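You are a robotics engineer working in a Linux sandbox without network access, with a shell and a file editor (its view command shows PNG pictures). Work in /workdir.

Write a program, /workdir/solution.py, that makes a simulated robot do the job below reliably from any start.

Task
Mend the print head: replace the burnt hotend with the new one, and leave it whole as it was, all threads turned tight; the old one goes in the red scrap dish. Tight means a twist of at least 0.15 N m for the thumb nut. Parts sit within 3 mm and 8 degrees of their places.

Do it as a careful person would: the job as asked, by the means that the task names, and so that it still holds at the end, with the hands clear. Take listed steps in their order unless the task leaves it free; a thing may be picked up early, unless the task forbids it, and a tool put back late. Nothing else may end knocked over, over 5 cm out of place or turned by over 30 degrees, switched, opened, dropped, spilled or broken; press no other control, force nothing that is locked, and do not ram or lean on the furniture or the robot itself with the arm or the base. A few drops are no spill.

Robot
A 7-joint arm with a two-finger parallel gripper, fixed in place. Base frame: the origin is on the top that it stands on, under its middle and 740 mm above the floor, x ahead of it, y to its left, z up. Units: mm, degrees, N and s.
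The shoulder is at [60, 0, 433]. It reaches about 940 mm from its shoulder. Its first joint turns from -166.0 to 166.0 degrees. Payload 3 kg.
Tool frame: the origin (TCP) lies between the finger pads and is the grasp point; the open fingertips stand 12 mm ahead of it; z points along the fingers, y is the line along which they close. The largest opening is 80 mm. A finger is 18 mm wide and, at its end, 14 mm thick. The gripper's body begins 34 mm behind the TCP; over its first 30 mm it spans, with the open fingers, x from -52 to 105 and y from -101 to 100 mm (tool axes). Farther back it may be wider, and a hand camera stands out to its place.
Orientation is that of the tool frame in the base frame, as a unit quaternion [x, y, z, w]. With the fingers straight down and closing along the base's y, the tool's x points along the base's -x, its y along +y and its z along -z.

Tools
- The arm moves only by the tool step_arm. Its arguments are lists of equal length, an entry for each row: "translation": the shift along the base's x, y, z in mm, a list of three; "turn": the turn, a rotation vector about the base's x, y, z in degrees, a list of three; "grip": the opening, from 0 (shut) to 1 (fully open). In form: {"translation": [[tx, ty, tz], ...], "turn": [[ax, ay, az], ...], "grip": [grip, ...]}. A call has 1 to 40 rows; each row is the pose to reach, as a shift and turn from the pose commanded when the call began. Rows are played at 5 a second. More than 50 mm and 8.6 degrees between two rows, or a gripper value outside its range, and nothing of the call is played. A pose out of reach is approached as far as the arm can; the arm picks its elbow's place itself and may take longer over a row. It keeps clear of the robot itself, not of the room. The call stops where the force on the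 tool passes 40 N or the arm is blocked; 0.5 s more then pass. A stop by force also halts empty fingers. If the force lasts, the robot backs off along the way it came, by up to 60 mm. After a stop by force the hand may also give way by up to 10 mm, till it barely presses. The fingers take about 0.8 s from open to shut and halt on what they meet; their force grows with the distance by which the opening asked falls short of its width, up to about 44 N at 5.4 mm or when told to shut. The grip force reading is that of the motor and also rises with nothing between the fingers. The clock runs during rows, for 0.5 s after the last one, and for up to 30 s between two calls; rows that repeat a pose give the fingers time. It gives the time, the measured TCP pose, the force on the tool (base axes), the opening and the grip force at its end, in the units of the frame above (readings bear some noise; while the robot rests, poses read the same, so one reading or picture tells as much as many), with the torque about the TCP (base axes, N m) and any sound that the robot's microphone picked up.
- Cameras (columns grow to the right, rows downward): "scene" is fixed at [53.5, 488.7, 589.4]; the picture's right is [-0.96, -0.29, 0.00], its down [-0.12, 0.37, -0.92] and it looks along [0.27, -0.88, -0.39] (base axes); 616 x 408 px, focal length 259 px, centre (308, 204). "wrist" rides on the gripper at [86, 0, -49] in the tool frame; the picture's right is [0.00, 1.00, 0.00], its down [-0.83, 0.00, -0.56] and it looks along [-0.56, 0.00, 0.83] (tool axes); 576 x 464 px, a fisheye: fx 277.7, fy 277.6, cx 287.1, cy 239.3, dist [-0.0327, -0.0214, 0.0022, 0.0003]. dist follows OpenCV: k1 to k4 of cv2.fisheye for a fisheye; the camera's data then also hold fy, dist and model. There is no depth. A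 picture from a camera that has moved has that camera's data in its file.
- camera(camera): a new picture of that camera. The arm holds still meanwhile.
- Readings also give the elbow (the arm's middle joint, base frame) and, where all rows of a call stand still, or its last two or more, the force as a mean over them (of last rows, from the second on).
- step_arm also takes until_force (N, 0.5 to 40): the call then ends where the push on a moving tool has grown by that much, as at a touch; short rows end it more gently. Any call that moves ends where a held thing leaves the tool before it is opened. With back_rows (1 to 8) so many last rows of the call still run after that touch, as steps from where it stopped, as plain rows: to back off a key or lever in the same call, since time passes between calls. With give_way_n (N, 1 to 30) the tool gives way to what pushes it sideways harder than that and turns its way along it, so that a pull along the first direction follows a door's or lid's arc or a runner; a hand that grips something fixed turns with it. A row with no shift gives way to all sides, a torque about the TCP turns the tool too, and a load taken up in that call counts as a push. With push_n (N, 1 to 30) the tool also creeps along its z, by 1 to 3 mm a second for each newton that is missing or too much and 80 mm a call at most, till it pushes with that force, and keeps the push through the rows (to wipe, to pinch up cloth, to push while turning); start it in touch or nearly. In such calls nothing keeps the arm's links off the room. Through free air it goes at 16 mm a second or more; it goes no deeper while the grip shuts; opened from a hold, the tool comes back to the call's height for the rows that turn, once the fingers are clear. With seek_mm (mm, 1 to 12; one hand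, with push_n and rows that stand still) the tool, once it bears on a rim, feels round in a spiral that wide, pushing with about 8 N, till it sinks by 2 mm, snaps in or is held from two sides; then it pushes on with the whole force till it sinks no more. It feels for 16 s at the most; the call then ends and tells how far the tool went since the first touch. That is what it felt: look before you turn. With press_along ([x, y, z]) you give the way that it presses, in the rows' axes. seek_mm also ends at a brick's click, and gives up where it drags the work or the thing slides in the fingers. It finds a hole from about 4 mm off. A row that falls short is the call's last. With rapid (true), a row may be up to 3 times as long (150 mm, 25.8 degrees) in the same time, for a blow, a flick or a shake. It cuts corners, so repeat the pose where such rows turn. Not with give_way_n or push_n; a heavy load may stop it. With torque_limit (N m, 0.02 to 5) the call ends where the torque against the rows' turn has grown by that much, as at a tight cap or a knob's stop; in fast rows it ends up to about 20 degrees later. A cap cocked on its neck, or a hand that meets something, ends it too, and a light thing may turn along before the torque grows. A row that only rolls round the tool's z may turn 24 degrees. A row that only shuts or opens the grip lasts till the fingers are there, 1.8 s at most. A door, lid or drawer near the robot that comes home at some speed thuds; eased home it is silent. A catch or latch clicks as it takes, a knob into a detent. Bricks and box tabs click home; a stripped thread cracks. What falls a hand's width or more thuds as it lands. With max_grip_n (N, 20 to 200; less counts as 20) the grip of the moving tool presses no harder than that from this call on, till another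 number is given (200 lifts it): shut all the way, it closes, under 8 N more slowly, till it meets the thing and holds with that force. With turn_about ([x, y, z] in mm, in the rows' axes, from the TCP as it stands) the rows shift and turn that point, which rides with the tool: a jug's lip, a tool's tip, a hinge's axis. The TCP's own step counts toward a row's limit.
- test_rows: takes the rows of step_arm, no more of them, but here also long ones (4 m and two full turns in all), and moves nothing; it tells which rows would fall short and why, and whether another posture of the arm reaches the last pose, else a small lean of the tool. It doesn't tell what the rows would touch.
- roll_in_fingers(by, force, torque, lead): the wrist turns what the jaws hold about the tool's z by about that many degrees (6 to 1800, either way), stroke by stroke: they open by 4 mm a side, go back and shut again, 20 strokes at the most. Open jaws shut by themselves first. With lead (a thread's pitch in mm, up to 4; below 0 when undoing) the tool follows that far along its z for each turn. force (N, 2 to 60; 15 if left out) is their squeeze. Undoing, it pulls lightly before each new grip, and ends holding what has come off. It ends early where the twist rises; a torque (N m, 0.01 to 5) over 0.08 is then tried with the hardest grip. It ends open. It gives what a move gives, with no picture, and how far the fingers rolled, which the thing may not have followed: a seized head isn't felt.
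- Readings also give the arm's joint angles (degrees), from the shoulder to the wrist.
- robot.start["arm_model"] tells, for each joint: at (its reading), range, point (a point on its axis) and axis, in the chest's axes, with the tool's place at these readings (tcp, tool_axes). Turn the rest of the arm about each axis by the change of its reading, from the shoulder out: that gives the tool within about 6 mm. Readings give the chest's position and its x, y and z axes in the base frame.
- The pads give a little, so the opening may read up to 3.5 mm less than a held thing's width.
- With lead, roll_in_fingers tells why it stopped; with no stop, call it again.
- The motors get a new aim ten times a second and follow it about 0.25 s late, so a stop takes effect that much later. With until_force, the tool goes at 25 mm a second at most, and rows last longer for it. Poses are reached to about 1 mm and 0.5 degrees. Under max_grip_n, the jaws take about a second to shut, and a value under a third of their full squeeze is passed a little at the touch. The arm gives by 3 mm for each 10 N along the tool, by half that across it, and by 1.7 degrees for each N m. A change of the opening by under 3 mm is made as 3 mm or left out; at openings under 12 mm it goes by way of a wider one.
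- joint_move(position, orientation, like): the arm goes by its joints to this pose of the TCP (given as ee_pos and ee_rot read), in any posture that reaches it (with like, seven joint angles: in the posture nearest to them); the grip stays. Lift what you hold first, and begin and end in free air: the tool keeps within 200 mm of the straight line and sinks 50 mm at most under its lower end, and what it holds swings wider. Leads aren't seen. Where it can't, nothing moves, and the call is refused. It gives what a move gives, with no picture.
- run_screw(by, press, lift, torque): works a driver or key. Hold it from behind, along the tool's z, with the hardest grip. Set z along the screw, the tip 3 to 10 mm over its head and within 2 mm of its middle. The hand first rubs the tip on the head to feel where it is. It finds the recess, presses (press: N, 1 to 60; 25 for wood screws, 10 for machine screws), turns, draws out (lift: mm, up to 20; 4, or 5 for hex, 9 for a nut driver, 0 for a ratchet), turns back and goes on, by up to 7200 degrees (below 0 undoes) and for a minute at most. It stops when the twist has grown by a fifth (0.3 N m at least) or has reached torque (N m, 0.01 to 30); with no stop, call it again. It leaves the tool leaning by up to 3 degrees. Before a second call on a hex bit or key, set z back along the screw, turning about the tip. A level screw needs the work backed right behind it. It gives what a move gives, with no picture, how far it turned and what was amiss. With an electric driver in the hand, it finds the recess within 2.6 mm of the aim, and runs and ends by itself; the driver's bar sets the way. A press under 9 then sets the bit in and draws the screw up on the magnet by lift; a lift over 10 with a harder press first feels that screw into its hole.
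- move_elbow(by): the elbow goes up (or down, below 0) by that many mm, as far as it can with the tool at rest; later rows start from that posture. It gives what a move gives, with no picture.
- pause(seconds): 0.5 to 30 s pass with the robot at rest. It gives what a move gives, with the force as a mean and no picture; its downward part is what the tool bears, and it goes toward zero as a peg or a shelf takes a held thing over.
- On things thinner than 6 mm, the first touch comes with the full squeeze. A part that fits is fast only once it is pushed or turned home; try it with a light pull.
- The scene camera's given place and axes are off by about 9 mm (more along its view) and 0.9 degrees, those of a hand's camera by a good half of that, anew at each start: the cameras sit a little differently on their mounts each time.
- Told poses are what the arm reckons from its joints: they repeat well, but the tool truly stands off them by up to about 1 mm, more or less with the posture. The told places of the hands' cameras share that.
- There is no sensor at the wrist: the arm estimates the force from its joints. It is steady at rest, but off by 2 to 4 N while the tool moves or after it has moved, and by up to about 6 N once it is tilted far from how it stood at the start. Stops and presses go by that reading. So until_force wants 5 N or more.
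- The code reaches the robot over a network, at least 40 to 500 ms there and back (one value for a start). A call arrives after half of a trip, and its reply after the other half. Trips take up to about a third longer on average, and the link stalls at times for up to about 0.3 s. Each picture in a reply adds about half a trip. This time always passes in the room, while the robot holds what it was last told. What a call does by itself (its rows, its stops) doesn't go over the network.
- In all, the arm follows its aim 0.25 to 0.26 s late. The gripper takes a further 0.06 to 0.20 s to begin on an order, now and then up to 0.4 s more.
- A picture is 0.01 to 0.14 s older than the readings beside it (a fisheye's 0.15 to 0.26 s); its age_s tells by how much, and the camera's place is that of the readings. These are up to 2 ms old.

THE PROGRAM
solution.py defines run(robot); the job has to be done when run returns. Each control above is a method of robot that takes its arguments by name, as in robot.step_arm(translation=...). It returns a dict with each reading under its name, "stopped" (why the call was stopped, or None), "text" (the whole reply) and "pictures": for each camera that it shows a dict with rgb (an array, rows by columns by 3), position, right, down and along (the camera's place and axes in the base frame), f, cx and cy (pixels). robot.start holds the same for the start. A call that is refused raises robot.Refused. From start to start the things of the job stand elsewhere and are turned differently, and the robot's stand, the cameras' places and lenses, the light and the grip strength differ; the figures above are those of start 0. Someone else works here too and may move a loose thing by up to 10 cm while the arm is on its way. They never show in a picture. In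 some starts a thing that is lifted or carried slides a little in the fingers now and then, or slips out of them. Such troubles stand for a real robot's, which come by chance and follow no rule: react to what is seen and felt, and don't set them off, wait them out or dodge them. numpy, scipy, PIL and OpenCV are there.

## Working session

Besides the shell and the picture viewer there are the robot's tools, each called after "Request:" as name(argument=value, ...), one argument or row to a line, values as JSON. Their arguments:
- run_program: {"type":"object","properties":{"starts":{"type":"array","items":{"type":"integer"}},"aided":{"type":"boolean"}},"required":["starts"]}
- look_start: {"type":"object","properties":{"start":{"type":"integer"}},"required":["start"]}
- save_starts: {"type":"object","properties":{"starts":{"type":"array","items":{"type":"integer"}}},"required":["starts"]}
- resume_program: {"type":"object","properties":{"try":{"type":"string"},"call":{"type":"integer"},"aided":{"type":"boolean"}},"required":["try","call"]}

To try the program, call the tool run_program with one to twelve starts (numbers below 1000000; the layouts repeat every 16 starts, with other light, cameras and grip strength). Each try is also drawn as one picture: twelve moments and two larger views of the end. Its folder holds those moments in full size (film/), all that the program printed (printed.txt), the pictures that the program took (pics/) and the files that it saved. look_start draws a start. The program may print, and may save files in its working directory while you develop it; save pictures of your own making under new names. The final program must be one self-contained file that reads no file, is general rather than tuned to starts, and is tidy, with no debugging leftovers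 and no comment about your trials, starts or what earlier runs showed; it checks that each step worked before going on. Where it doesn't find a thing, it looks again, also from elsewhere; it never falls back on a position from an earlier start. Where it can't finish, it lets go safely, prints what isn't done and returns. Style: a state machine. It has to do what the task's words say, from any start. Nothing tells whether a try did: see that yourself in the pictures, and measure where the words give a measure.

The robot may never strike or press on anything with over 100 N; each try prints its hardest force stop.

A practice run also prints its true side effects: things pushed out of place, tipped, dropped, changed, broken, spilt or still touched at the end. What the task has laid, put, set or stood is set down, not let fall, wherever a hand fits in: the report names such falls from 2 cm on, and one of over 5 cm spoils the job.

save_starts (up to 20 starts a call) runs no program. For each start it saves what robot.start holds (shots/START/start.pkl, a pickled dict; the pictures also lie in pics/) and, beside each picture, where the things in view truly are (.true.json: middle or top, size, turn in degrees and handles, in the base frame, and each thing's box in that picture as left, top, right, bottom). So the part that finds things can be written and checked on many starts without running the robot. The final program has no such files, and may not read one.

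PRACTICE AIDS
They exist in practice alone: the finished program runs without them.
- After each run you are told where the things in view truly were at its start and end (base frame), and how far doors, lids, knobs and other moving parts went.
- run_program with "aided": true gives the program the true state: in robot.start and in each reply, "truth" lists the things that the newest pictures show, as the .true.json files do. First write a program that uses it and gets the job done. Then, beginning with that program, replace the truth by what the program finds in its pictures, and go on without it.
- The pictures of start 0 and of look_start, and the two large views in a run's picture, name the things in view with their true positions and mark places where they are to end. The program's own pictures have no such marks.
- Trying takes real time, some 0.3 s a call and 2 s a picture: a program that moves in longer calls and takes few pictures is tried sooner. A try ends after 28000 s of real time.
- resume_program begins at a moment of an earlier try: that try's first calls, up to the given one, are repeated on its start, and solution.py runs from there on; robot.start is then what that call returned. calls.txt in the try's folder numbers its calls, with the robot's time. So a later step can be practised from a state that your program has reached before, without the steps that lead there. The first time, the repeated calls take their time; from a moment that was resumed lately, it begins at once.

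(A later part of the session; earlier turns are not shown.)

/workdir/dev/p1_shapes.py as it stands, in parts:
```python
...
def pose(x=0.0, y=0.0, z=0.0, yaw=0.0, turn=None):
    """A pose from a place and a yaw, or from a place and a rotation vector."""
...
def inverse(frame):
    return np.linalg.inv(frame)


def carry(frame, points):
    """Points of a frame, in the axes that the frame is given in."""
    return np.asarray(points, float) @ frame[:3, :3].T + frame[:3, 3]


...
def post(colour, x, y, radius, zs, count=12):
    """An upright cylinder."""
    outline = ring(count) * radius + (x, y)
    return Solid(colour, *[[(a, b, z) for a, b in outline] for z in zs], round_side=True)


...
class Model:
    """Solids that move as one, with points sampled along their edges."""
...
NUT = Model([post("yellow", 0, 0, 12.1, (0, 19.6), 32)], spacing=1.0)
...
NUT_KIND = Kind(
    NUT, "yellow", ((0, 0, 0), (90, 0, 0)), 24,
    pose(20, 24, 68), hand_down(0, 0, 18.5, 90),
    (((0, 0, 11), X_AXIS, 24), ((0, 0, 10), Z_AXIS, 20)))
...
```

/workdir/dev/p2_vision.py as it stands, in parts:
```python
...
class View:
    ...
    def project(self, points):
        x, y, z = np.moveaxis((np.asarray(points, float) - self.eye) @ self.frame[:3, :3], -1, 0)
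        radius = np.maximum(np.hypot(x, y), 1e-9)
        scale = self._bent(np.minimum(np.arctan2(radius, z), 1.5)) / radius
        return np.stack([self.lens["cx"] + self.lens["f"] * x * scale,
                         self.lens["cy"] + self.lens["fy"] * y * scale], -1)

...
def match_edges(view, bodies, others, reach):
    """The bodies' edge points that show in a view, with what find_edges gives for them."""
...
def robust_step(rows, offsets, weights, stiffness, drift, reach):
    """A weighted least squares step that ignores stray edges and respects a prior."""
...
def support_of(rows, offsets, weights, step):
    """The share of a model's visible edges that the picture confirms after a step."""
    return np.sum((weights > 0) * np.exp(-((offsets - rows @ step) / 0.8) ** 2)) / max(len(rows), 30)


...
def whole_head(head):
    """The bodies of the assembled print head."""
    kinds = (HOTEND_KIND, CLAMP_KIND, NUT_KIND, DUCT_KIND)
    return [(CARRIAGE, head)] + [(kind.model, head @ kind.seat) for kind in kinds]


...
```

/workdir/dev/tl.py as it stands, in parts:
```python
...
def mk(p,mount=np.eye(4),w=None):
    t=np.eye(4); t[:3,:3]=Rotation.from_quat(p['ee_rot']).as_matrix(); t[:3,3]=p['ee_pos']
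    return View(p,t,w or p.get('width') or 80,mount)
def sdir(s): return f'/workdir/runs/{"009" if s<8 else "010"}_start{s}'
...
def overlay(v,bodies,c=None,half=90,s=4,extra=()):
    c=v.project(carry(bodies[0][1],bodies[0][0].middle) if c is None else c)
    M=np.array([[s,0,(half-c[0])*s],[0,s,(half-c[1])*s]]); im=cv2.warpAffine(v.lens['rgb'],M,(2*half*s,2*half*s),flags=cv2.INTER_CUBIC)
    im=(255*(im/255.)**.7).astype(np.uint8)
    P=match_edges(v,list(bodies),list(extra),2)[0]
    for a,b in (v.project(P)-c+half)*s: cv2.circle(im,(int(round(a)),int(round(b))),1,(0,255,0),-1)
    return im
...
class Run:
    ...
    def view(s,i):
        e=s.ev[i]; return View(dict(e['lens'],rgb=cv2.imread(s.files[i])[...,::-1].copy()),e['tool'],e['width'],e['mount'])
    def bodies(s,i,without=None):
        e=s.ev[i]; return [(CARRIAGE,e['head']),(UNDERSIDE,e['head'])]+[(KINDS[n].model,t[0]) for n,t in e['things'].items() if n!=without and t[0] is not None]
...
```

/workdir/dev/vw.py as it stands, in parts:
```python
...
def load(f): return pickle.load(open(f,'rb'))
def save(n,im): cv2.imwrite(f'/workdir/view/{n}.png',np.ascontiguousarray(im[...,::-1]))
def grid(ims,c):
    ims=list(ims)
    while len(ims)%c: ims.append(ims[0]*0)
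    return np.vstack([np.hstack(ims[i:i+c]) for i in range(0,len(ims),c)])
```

View /workdir/view/a.png

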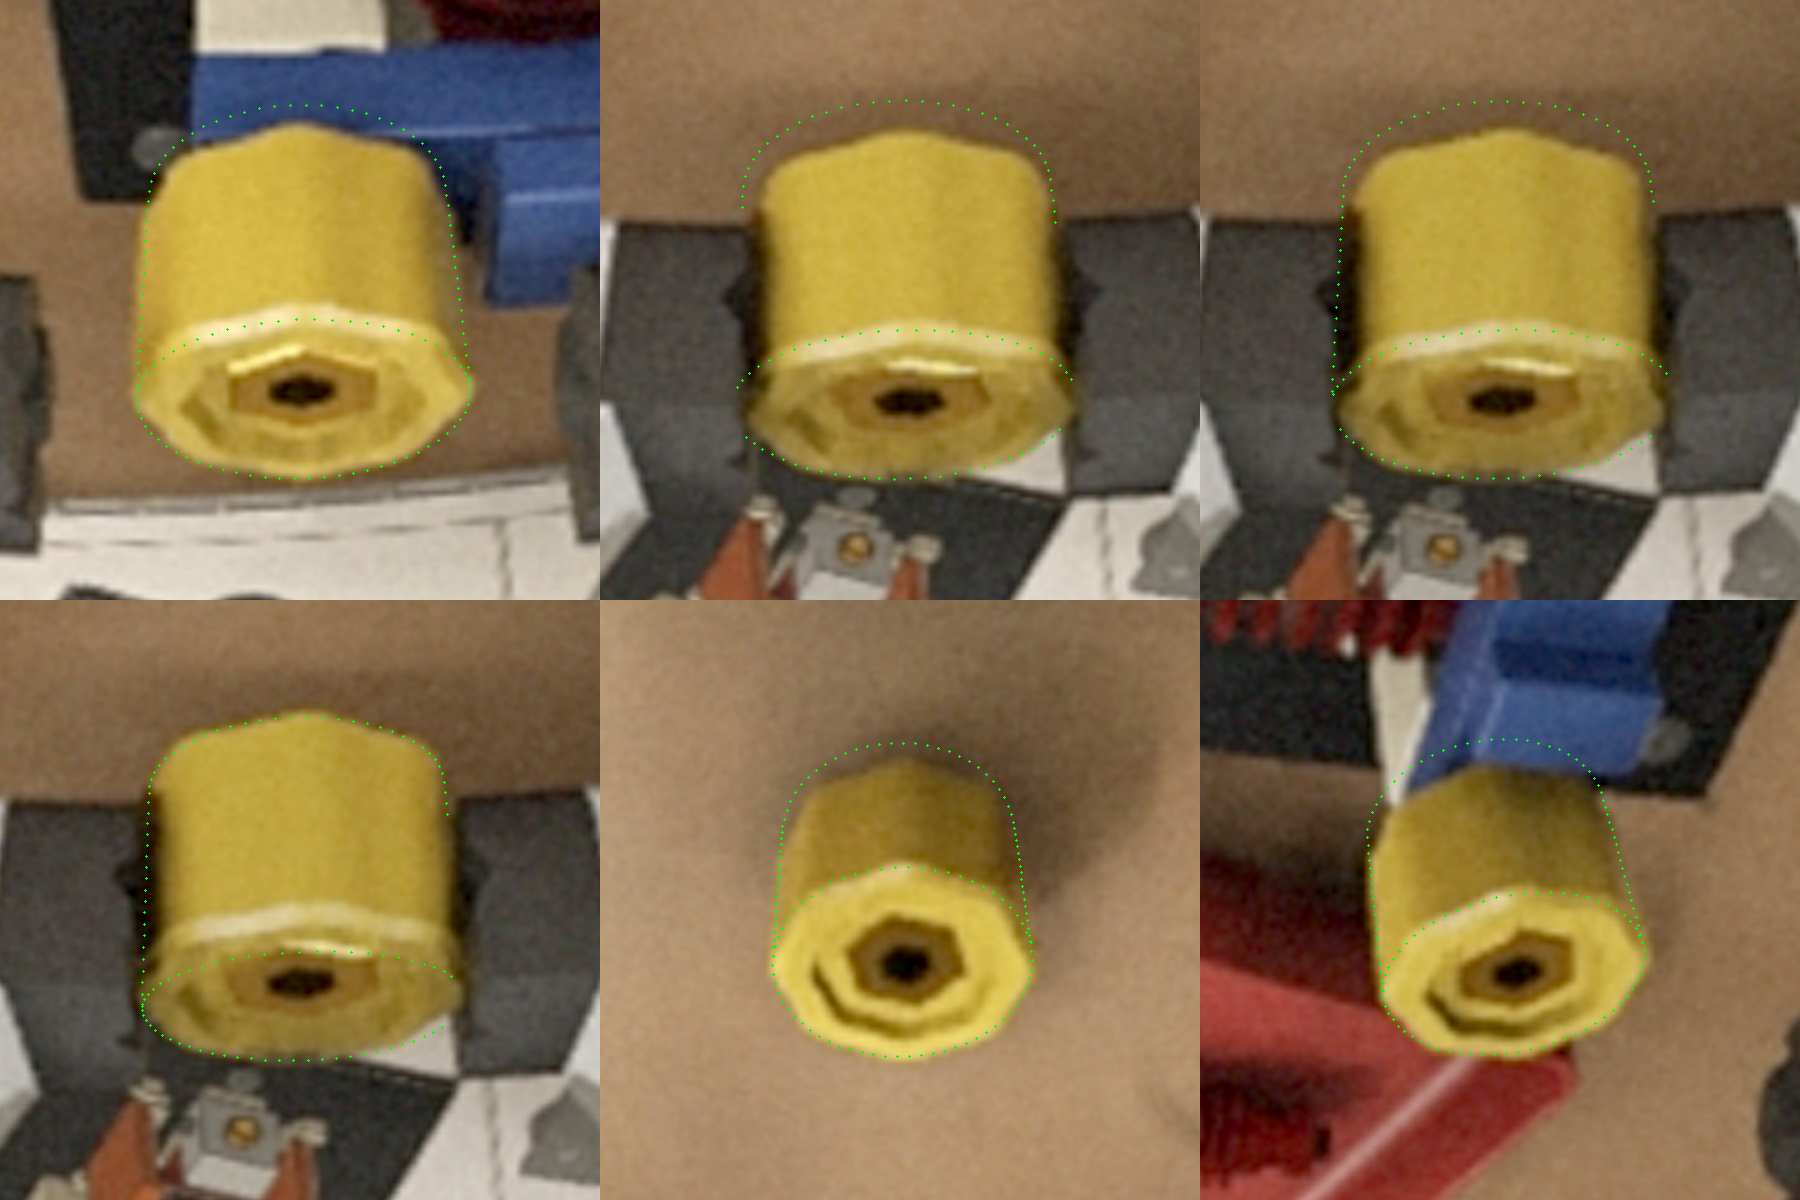

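```bash
cd /workdir/dev; cat > g.py <<'E'
from tl import *
def rect(v,o,ex,ey,w=32,s=15):
    u,t=np.meshgrid((np.arange(w*s)+.5)/s-w/2,w/2-(np.arange(w*s)+.5)/s); P=o+u[...,None]*ex+t[...,None]*ey
    m=v.project(P).astype(np.float32); im=cv2.remap(v.lens['rgb'],m[...,0],m[...,1],cv2.INTER_CUBIC); im=(255*(im/255.)**.8).astype(np.uint8)
    for k in range(-15,16,5):
        c=int((k+w/2)*s); cv2.line(im,(c,0),(c,8),(0,255,0)); cv2.line(im,(0,c),(8,c),(0,255,0))
    return im
cal=load('cal.pkl'); ims=[]
for s in (3,5):
    H,M=cal[s]
    for n in('c1','c2','c3','c0'):
        v=mk(load(f'{sdir(s)}/v_{n}.pkl'),M); im=rect(v,carry(H,(20,24,87.6)),H[:3,0],H[:3,1])
        for rr in (2.5,12): cv2.circle(im,(240,240),int(rr*15),(0,255,255),1)
        ims.append(im)
r=Run('025')
for i in (8,26,25,24):
    v=r.view(i); f=r.ev[8]['things']['thumb nut'][0] if i==8 else v.tool@r.ev[i]['hold'] if i==26 else r.ev[26]['things']['thumb nut'][0]
    ims.append(rect(v,carry(f,(0,0,19.6)),v.tool[:3,1],-v.tool[:3,0]))
save('a',grid(ims,4))
E
python g.py
```

```text
(no output)
```

View /workdir/view/a.png

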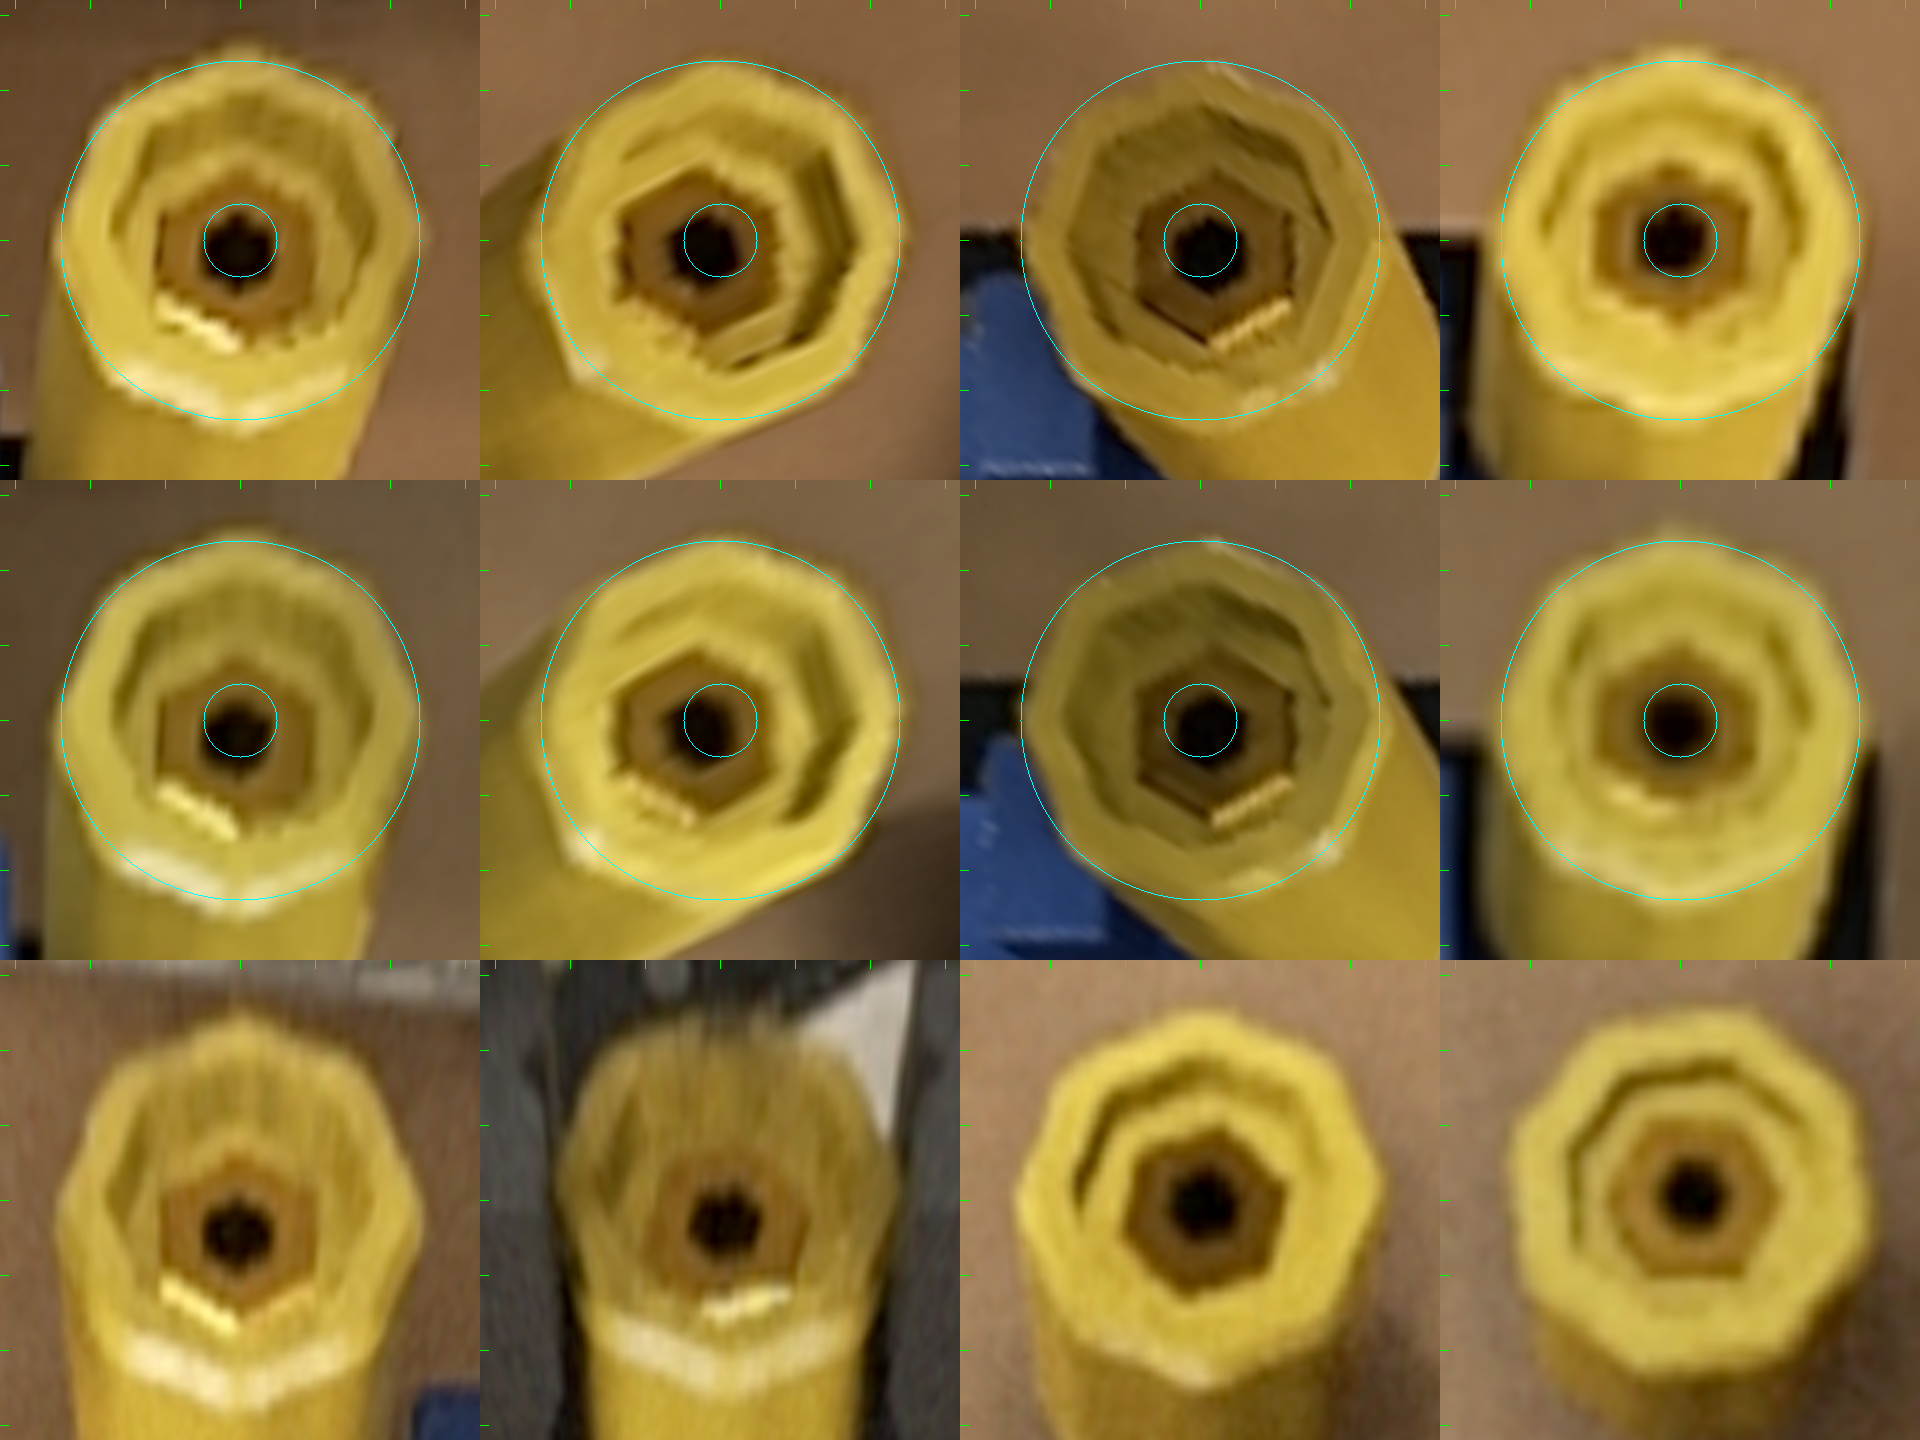

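```bash
cd /workdir/dev; cat > g.py <<'E'
from tl import *
from scipy.optimize import minimize
cal=load('cal.pkl'); D=[]
for s in (0,1,3,4,5,8,10,12,14,15):
    H,M=cal[s]
    for n in('c1','c2','c3'): D.append((mk(load(f'{sdir(s)}/v_{n}.pkl'),M),H@NUT_KIND.seat,[b for b in whole_head(H) if b[0] is not NUT]))
r=Run('025'); D.append((r.view(8),r.ev[8]['things']['thumb nut'][0],r.bodies(8,'thumb nut')))
def model(R,z0,z1,hr): return Model([post('yellow',0,0,R,(z0,z1),8),post('black',0,0,hr,(z1,z1+.02),12)],spacing=.6)
q=np.array([12.3,3,19.0,2.3,0,0])
for it,reach in enumerate((4,3,2,2,1.5,1.5)):
    m=model(*q[:4]); A=[];b=[];W=[]
    for v,f,o in D:
        f=f@pose(q[4],q[5]); P,off,w,sl=match_edges(v,[(m,f)],o,reach); L=carry(inverse(f),P); sl=sl@f[:3,:3]; rad=np.hypot(L[:,0],L[:,1]); hole=rad<5; u=L*[1,1,0]/rad[:,None]
        t=np.clip((L[:,2]-q[1])/(q[2]-q[1]),0,1)
        A.append(np.c_[(sl*u).sum(1)*~hole,sl[:,2]*(1-t),sl[:,2]*t,(sl*u).sum(1)*hole,sl[:,0],sl[:,1]]); b.append(off); W.append(w)
    A,b,W=map(np.concatenate,(A,b,W)); st=robust_step(A,b,W,np.ones(6)*1e-3,np.zeros(6),reach); q+=st; print(q,support_of(A,b,W,st))
m=model(*q[:4]); save('a',grid([overlay(v,[(m,f)],half=50,s=5) for v,f,o in (D[6],D[7],D[8],D[-1])],4))
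E
python g.py
```

```text
[12.64  2.88 19.    2.44  0.07  0.02] 0.6565061045403527
[12.68  2.9  18.97  2.42  0.08  0.04] 0.6721601197662893
[12.68  2.9  18.95  2.41  0.07  0.05] 0.6796577703974053
[12.68  2.89 18.95  2.41  0.07  0.05] 0.6791796789732519
[12.68  2.89 18.95  2.4   0.07  0.06] 0.6813388077921781
[12.68  2.89 18.95  2.4   0.07  0.06] 0.6808315526339919
```

View /workdir/view/a.png

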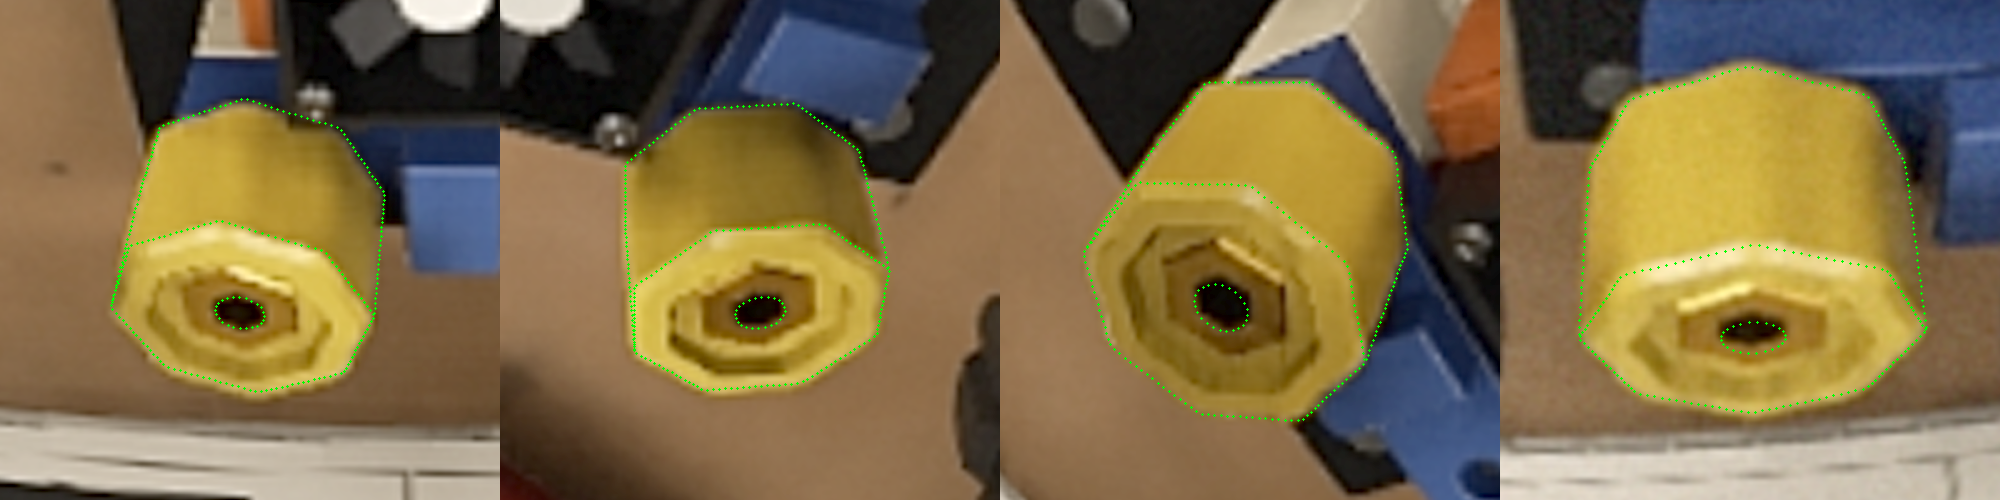

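```bash
cd /workdir/dev; ls -la; wc -l p*.py; cat p1_shapes.py
```

```text
total 260
drwxr-xr-x 2 agent agent  4096 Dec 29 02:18 .
drwxr-xr-x 8 agent agent  4096 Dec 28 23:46 ..
-rw-r--r-- 1 agent agent  3086 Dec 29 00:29 base.py
-rw-r--r-- 1 agent agent   370 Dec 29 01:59 build.py
-rw-r--r-- 1 agent agent  4982 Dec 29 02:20 cal.pkl
-rw-r--r-- 1 agent agent  2466 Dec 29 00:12 cal0.py
-rw-r--r-- 1 agent agent   176 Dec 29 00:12 cam14.npy
-rw-r--r-- 1 agent agent   176 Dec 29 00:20 cam14b.npy
-rw-r--r-- 1 agent agent   919 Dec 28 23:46 e1.py
-rw-r--r-- 1 agent agent   937 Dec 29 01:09 e10.py
-rw-r--r-- 1 agent agent   844 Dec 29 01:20 e11.py
-rw-r--r-- 1 agent agent   521 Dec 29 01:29 e12.py
-rw-r--r-- 1 agent agent   650 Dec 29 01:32 e13.py
-rw-r--r-- 1 agent agent   799 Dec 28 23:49 e2.py
-rw-r--r-- 1 agent agent   969 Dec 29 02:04 e20.py
-rw-r--r-- 1 agent agent   433 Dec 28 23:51 e3.py
-rw-r--r-- 1 agent agent  1468 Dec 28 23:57 e4.py
-rw-r--r-- 1 agent agent  1238 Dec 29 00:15 e5.py
-rw-r--r-- 1 agent agent  1307 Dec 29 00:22 e6.py
-rw-r--r-- 1 agent agent   500 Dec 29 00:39 e7.py
-rw-r--r-- 1 agent agent   724 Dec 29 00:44 e8.py
-rw-r--r-- 1 agent agent   892 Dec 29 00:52 e9.py
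-rw-r--r-- 1 agent agent   238 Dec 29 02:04 ex.py
-rw-r--r-- 1 agent agent  1210 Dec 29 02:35 g.py
-rw-r--r-- 1 agent agent  2540 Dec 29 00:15 geo.py
-rw-r--r-- 1 agent agent  3460 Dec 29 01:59 log.py
-rw-r--r-- 1 agent agent  8668 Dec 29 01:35 old_p1.py
-rw-r--r-- 1 agent agent 11290 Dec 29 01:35 old_p2.py
-rw-r--r-- 1 agent agent 13469 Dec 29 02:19 p1_shapes.py
-rw-r--r-- 1 agent agent 22852 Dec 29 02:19 p2_vision.py
-rw-r--r-- 1 agent agent  6801 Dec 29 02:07 p3_arm.py
-rw-r--r-- 1 agent agent 28200 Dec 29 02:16 p4_job.py
-rwxr-xr-x 1 agent agent   166 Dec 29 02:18 s.sh
-rw-r--r-- 1 agent agent  1041 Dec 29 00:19 s1.py
-rw-r--r-- 1 agent agent  1519 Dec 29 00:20 s2.py
-rw-r--r-- 1 agent agent  1722 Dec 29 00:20 shape.json
-rw-r--r-- 1 agent agent  5677 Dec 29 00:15 shape.py
-rw-r--r-- 1 agent agent  1267 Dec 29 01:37 t1.py
-rw-r--r-- 1 agent agent   626 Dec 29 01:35 t2.py
-rw-r--r-- 1 agent agent  1103 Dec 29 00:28 t3.py
-rw-r--r-- 1 agent agent  2169 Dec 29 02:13 tl.py
-rw-r--r-- 1 agent agent  1301 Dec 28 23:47 vw.py
-rw-r--r-- 1 agent agent  4849 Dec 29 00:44 xb.py
  325 p1_shapes.py
  476 p2_vision.py
  150 p3_arm.py
  637 p4_job.py
 1588 total
"""Replace the burnt hotend of a print head.

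The job runs as a state machine (class Job). The parts are found by their colours in the
wrist camera's pictures and measured by fitting the edges of solid models to them.
Units are mm, degrees, N and N m. A pose is a 4 x 4 matrix.
"""
import collections
import enum
import functools
import itertools
from dataclasses import dataclass

import cv2
import numpy as np
from scipy import ndimage
from scipy.spatial.transform import Rotation


# ---------------------------------------------------------------- poses

def pose(x=0.0, y=0.0, z=0.0, yaw=0.0, turn=None):
    """A pose from a place and a yaw, or from a place and a rotation vector."""
    matrix = np.eye(4)
    vector = (0, 0, yaw) if turn is None else turn
    matrix[:3, :3] = Rotation.from_rotvec(np.array(vector, float), degrees=True).as_matrix()
    matrix[:3, 3] = x, y, z
    return matrix


def inverse(frame):
    return np.linalg.inv(frame)


def carry(frame, points):
    """Points of a frame, in the axes that the frame is given in."""
    return np.asarray(points, float) @ frame[:3, :3].T + frame[:3, 3]


def shifted(frame, shift):
    return pose(*shift) @ frame


def raised(frame, height):
    return shifted(frame, (0, 0, height))


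def lifted_to(frame, height):
    return raised(frame, max(0.0, height - frame[2, 3]))


def nudged(frame, step, pivot):
    """A pose shifted by step[:3] and turned by step[3:] about a pivot, in outer axes."""
    return pose(*(pivot + step[:3]), turn=step[3:]) @ pose(*-pivot) @ frame


def turn_between(start, end):
    """The rotation vector, in outer axes, that turns one pose into another."""
    return Rotation.from_matrix(end[:3, :3] @ start[:3, :3].T).as_rotvec(degrees=True)


def gap_between(first, second):
    """The distance and the angle between two poses."""
    return (np.linalg.norm(first[:3, 3] - second[:3, 3]),
            np.linalg.norm(turn_between(first, second)))


def bearing(vector):
    return np.degrees(np.arctan2(vector[1], vector[0]))


def wrapped(angle):
    return (angle + 180) % 360 - 180


def lean(frame):
    """The angle between a frame's z and the vertical."""
    return np.degrees(np.arccos(np.clip(frame[2, 2], -1, 1)))


def hand_down(x, y, z, yaw):
    """The tool with its fingers down and its camera looking toward the bearing yaw."""
    return pose(x, y, z, yaw) @ pose(turn=(0, 180, 0))


def tilt_and_yaw(tool):
    """A tool's orientation as a level rotation vector applied to a hand_down with a yaw."""
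    axis = np.cross((0, 0, -1), tool[:3, 2])
    tilt = axis / max(np.linalg.norm(axis), 1e-9) * np.degrees(np.arccos(min(1, -tool[2, 2])))
    return tilt, bearing((pose(turn=-tilt) @ tool)[:3, 1]) - 90


# ---------------------------------------------------------------- solid models

COLOURS = ("none", "black", "white", "metal", "red", "orange", "yellow", "blue")
HOTEND_AXIS = 11.0
FIN_PITCH = 3.71


class Solid:
    """The convex body between two polygons with equal numbers of corners."""

    def __init__(self, colour, lower, upper, round_side=False):
        lower, upper = np.array(lower, float), np.array(upper, float)
        self.code = COLOURS.index(colour)
        self.corners = np.vstack([lower, upper])
        count = len(lower)
        spread = [0, count // 3, 2 * count // 3]
        foot, top = self._plane(*lower[spread]), self._plane(*upper[spread])
        sides = [self._plane(lower[i - 1], lower[i], upper[i]) for i in range(count)]
        self.planes = np.array(sides + [foot, top])
        self.edges = []
        for i, side in enumerate(sides):
            self.edges += [(lower[i - 1], lower[i], side, foot, False),
                           (upper[i - 1], upper[i], side, top, False),
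                           (lower[i - 1], upper[i - 1], side, sides[i - 1], round_side)]

    def _plane(self, a, b, c):
        (x, y, z), (u, v, w) = b - a, c - a
        normal = np.array([y * w - z * v, z * u - x * w, x * v - y * u])
        normal *= np.sign(normal @ (a - self.corners.mean(0))) / np.linalg.norm(normal)
        return np.append(normal, normal @ a)


def rectangle(xs, ys, z):
    return [(xs[0], ys[0], z), (xs[1], ys[0], z), (xs[1], ys[1], z), (xs[0], ys[1], z)]


def block(colour, xs, ys, zs):
    return Solid(colour, *[rectangle(xs, ys, z) for z in zs])


def ring(count):
    angles = np.arange(count) * 2 * np.pi / count
    return np.column_stack([np.cos(angles), np.sin(angles)])


def post(colour, x, y, radius, zs, count=12):
    """An upright cylinder."""
    outline = ring(count) * radius + (x, y)
    return Solid(colour, *[[(a, b, z) for a, b in outline] for z in zs], round_side=True)


def disc(colour, radius, ys, count=20):
    """A cylinder on the hotend's axis."""
    outline = ring(count) * radius + (0, HOTEND_AXIS)
    return Solid(colour, *[[(x, y, z) for x, z in outline] for y in ys], round_side=True)


class Model:
    """Solids that move as one, with points sampled along their edges."""

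    def __init__(self, solids, spacing=1.5):
        self.solids = solids
        self.corners = np.vstack([solid.corners for solid in solids])
        self.middle = (self.corners.min(0) + self.corners.max(0)) / 2
        self.radius = np.linalg.norm(self.corners - self.middle, axis=1).max()
        self.planes = np.vstack([solid.planes for solid in solids])
        self.first_planes = np.cumsum([0] + [len(solid.planes) for solid in solids[:-1]])
        self.first_corners = np.cumsum([0] + [len(solid.corners) for solid in solids[:-1]])
        samples = []
        for solid in solids:
            for a, b, left, right, round_side in solid.edges:
                length = np.linalg.norm(b - a)
                count = round(length / spacing) if length < 0.5 else max(1, int(length / spacing))
                samples += [(a + (b - a) * (i + 0.5) / count, (b - a) / length,
                             left[:3], right[:3], round_side) for i in range(count)]
        self.points, self.tangents, self.left, self.right, self.round_side = map(
            np.array, zip(*samples))

    def hides(self, points, eye):
        """Which points cannot be seen from the eye (all in the model's axes)."""
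        slope = (eye - points) @ self.planes[:, :3].T
        depth = self.planes[:, 3] - points @ self.planes[:, :3].T
        crossing = depth / np.where(np.abs(slope) < 1e-9, 1e-9, slope)
        enter = np.maximum.reduceat(np.where(slope < 0, crossing, 0), self.first_planes, 1)
        leave = np.minimum.reduceat(np.where(slope < 0, 1, crossing), self.first_planes, 1)
        return (enter < leave).any(1)

    def distance(self, points):
        """A lower bound of each point's distance to the model, negative inside."""
        outside = points @ self.planes[:, :3].T - self.planes[:, 3]
        return np.maximum.reduceat(outside, self.first_planes, 1).min(1)

    def edges_seen(self, eye):
        """The indices of the edge points that show from the eye."""
        sight = eye - self.points
        left, right = (self.left * sight).sum(1) > 0, (self.right * sight).sum(1) > 0
        index = np.flatnonzero(np.where(self.round_side, left != right, left | right))
        lifted = self.points[index] + 0.06 * (self.left[index] + self.right[index])
        return index[~self.hides(lifted, eye)]


def gap_of_bodies(first, second):
    """The gap between two bodies, each a (model, pose) pair; it is exact up to 20 mm."""
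    gap = 20.0
    for (model, frame), (other, other_frame) in ((first, second), (second, first)):
        points = carry(inverse(frame) @ other_frame, other.points)
        near = points[((points > model.corners.min(0) - gap)
                       & (points < model.corners.max(0) + gap)).all(1)]
        if len(near):
            gap = min(gap, model.distance(near).min())
        if gap <= 0:
            break
    return gap


@functools.lru_cache
def finger_model(opening):
    """Both fingers, a little oversize, in the tool's axes."""
    solids = []
    for side in (-1, 1):
        def section(inner, outer, z):
            return rectangle((-10, 10), side * (opening / 2 + np.array([inner, outer])), z)
        solids += [Solid("black", section(0, 15, 12), section(0, 15, -9)),
                   Solid("white", section(6, 15, -5), section(10, 27, -22)),
                   Solid("white", section(0, 27, -22), section(0, 27, -40))]
    return Model(solids, spacing=3)


# The gripper's body, its cable box, the camera with its stalk, and the wrist.
PALM = Model(
    [Solid("white", rectangle((-23, 23), (-102, 102), -34), rectangle((-33, 33), (-102, 102), -130)),
     block("black", (-53, 0), (-18, 18), (-80, -34)),
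     block("black", (66, 108), (-18, 18), (-85, -34)),
     block("black", (20, 70), (-8, 8), (-100, -58)),
     post("white", 0, 0, 50, (-250, -95))], spacing=6)

# A part's frame lies in the middle of its foot. The carriage's frame lies on the table,
# with y along the hotend, from the nozzle toward the clamp.
CARRIAGE = Model(
    [block("black", (-45, 45), (-42, 68), (30.5, 33.6)),
     block("white", (-7, 7), (-27, 11), (33.6, 39)),
     block("white", (-12, 12), (20.4, 25.5), (33.6, 44.2)),
     post("metal", 20, 24, 2.5, (58, 73.7)),
     post("metal", -20, 24, 2.5, (58, 64.6))]
    + [block("white", np.multiply(side, xs), ys, zs) for side in (-1, 1) for xs, ys, zs in (
        ((12.1, 27.9), (16, 32), (33.6, 58)),
        ((6.5, 12.1), (20.4, 25.5), (44.2, 55)),
        ((13.1, 16.6), (-21, 11.2), (33.6, 38.6)),
        ((16.3, 22.1), (-24.5, -20.2), (33.6, 39.2)),
        ((16.3, 22.1), (10.4, 14.7), (33.6, 39.2)))])

UNDERSIDE = Model([block("none", (-45, 45), (-43, 68), (0, 30.4)),
                   block("none", (-53, 53), (1, 25), (0, 7))], spacing=4)

HOTEND = Model(
    [block("metal", (-9, 9), (-27.5, -16.3), (0, 18.5)), disc("metal", 3.1, (-31.8, -27.5), 8),
     disc("metal", 2, (-16.3, -13), 8), disc("red", 5, (-13, 16), 10),
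     disc("red", 8, (16, 20.1)), disc("red", 6.1, (20.1, 26.1)), disc("red", 8, (26.1, 30.1)),
     disc("black", 4, (30.1, 34.1), 12)]
    + [disc("red", 11, (-13.1 + FIN_PITCH * i, -11.5 + FIN_PITCH * i)) for i in range(8)])

CLAMP = Model(
    [block("blue", (-27.9, 27.9), (-7.95, 7.95), (0.1, 10.1)),
     block("blue", (-4.7, 4.7), (-7.9, 7.9), (10.1, 16.9)),
     post("blue", -20, 0, 3.15, (10.09, 10.11)), post("blue", 20, 0, 3.15, (10.09, 10.11))],
    spacing=1.0)

NUT = Model([post("yellow", 0, 0, 12.1, (0, 19.6), 32)], spacing=1.0)

DUCT = Model(
    [block("orange", (-20.4, -16.9), (-15.1, 15.1), (0, 30.2)),
     block("orange", (16.9, 20.4), (-15.1, 15.1), (0, 30.2)),
     block("orange", (-20.4, 20.4), (-15.1, 15.1), (30.2, 32.8)),
     block("black", (-15, 15), (-15, 15), (32.8, 41.9)),
     post("white", 0, 0, 4.1, (41.9, 41.92))], spacing=1.2)

DISH_FLOOR = 4.0
DISH = Model(
    [block("red", (-63, 63), (-48, 48), (0, DISH_FLOOR))]
    + [block("red", np.multiply(side, xs), np.multiply(side, ys), (4, 28)) for side in (-1, 1)
       for xs, ys in (((61, 69), (-50, 50)), ((-65, 65), (46, 54)))], spacing=4)


@dataclass(frozen=True, eq=False)
class Kind:
    """What is known beforehand about a kind of thing; all is given in its own frame."""

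    model: Model
    colour: str
    rests: tuple = ((0, 0, 0),)     # the turns from upright in which it lies still
    symmetry: int = 2               # how often it looks the same in a turn about its z
    seat: np.ndarray = None         # its place on the carriage
    grip: np.ndarray = None         # the tool's usual place on it
    pinches: tuple = ()             # (point, direction, width) where jaws fit, the usual first
    lookalikes: tuple = ()          # changes of pose that a fit may mistake for none

    @property
    def width(self):
        return self.pinches[0][2]

    def twin_nearest(self, frame, reference):
        """Of the poses that look like the frame, the one most like the reference."""
        twins = [frame @ pose(yaw=360 * i / self.symmetry) for i in range(self.symmetry)]
        return min(twins, key=lambda twin: gap_between(twin, reference)[1])

    def lying(self, x, y, level, yaw, rest=(0, 0, 0)):
        """Its pose at rest on a level surface, with its middle over a given point."""
        frame = pose(yaw=yaw) @ pose(turn=rest)
        middle, corners = carry(frame, self.model.middle), carry(frame, self.model.corners)
        return shifted(frame, (x - middle[0], y - middle[1], level - corners[:, 2].min()))


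X_AXIS, Y_AXIS, Z_AXIS = np.eye(3)

HOTEND_KIND = Kind(
    HOTEND, "red", ((0, 0, 0),), 1,
    pose(0, 0, 39), hand_down(0, 3, 16, 90),
    (((0, 3, 11), X_AXIS, 22), ((0, -7, 11), X_AXIS, 22), ((0, 0, 11), Z_AXIS, 22),
     ((0, 1, 11), Y_AXIS, 66)),
    (pose(y=FIN_PITCH), pose(y=-FIN_PITCH),
     *[pose(z=HOTEND_AXIS, turn=(0, roll, 0)) @ pose(z=-HOTEND_AXIS) for roll in (90, 180, 270)]))
CLAMP_KIND = Kind(
    CLAMP, "blue", ((0, 0, 0), (90, 0, 0), (0, 165, 0), (0, 90, 0)), 2,
    pose(0, 24, 58), hand_down(0, 0, 17, 0),
    (((0, 0, 9), Y_AXIS, 16), ((0, 0, 6), X_AXIS, 56), ((0, 0, 8.5), Z_AXIS, 17)))
NUT_KIND = Kind(
    NUT, "yellow", ((0, 0, 0), (90, 0, 0)), 24,
    pose(20, 24, 68), hand_down(0, 0, 18.5, 90),
    (((0, 0, 11), X_AXIS, 24), ((0, 0, 10), Z_AXIS, 20)))
DUCT_KIND = Kind(
    DUCT, "orange", ((0, 0, 0), (90, 0, 0), (0, 90, 0), (180, 0, 0)), 2,
    pose(0, -5, 34), hand_down(0, 0, 26, 90),
    (((0, 0, 23), X_AXIS, 41), ((0, 0, 32), Y_AXIS, 30)))
DISH_KIND = Kind(DISH, "red")
```

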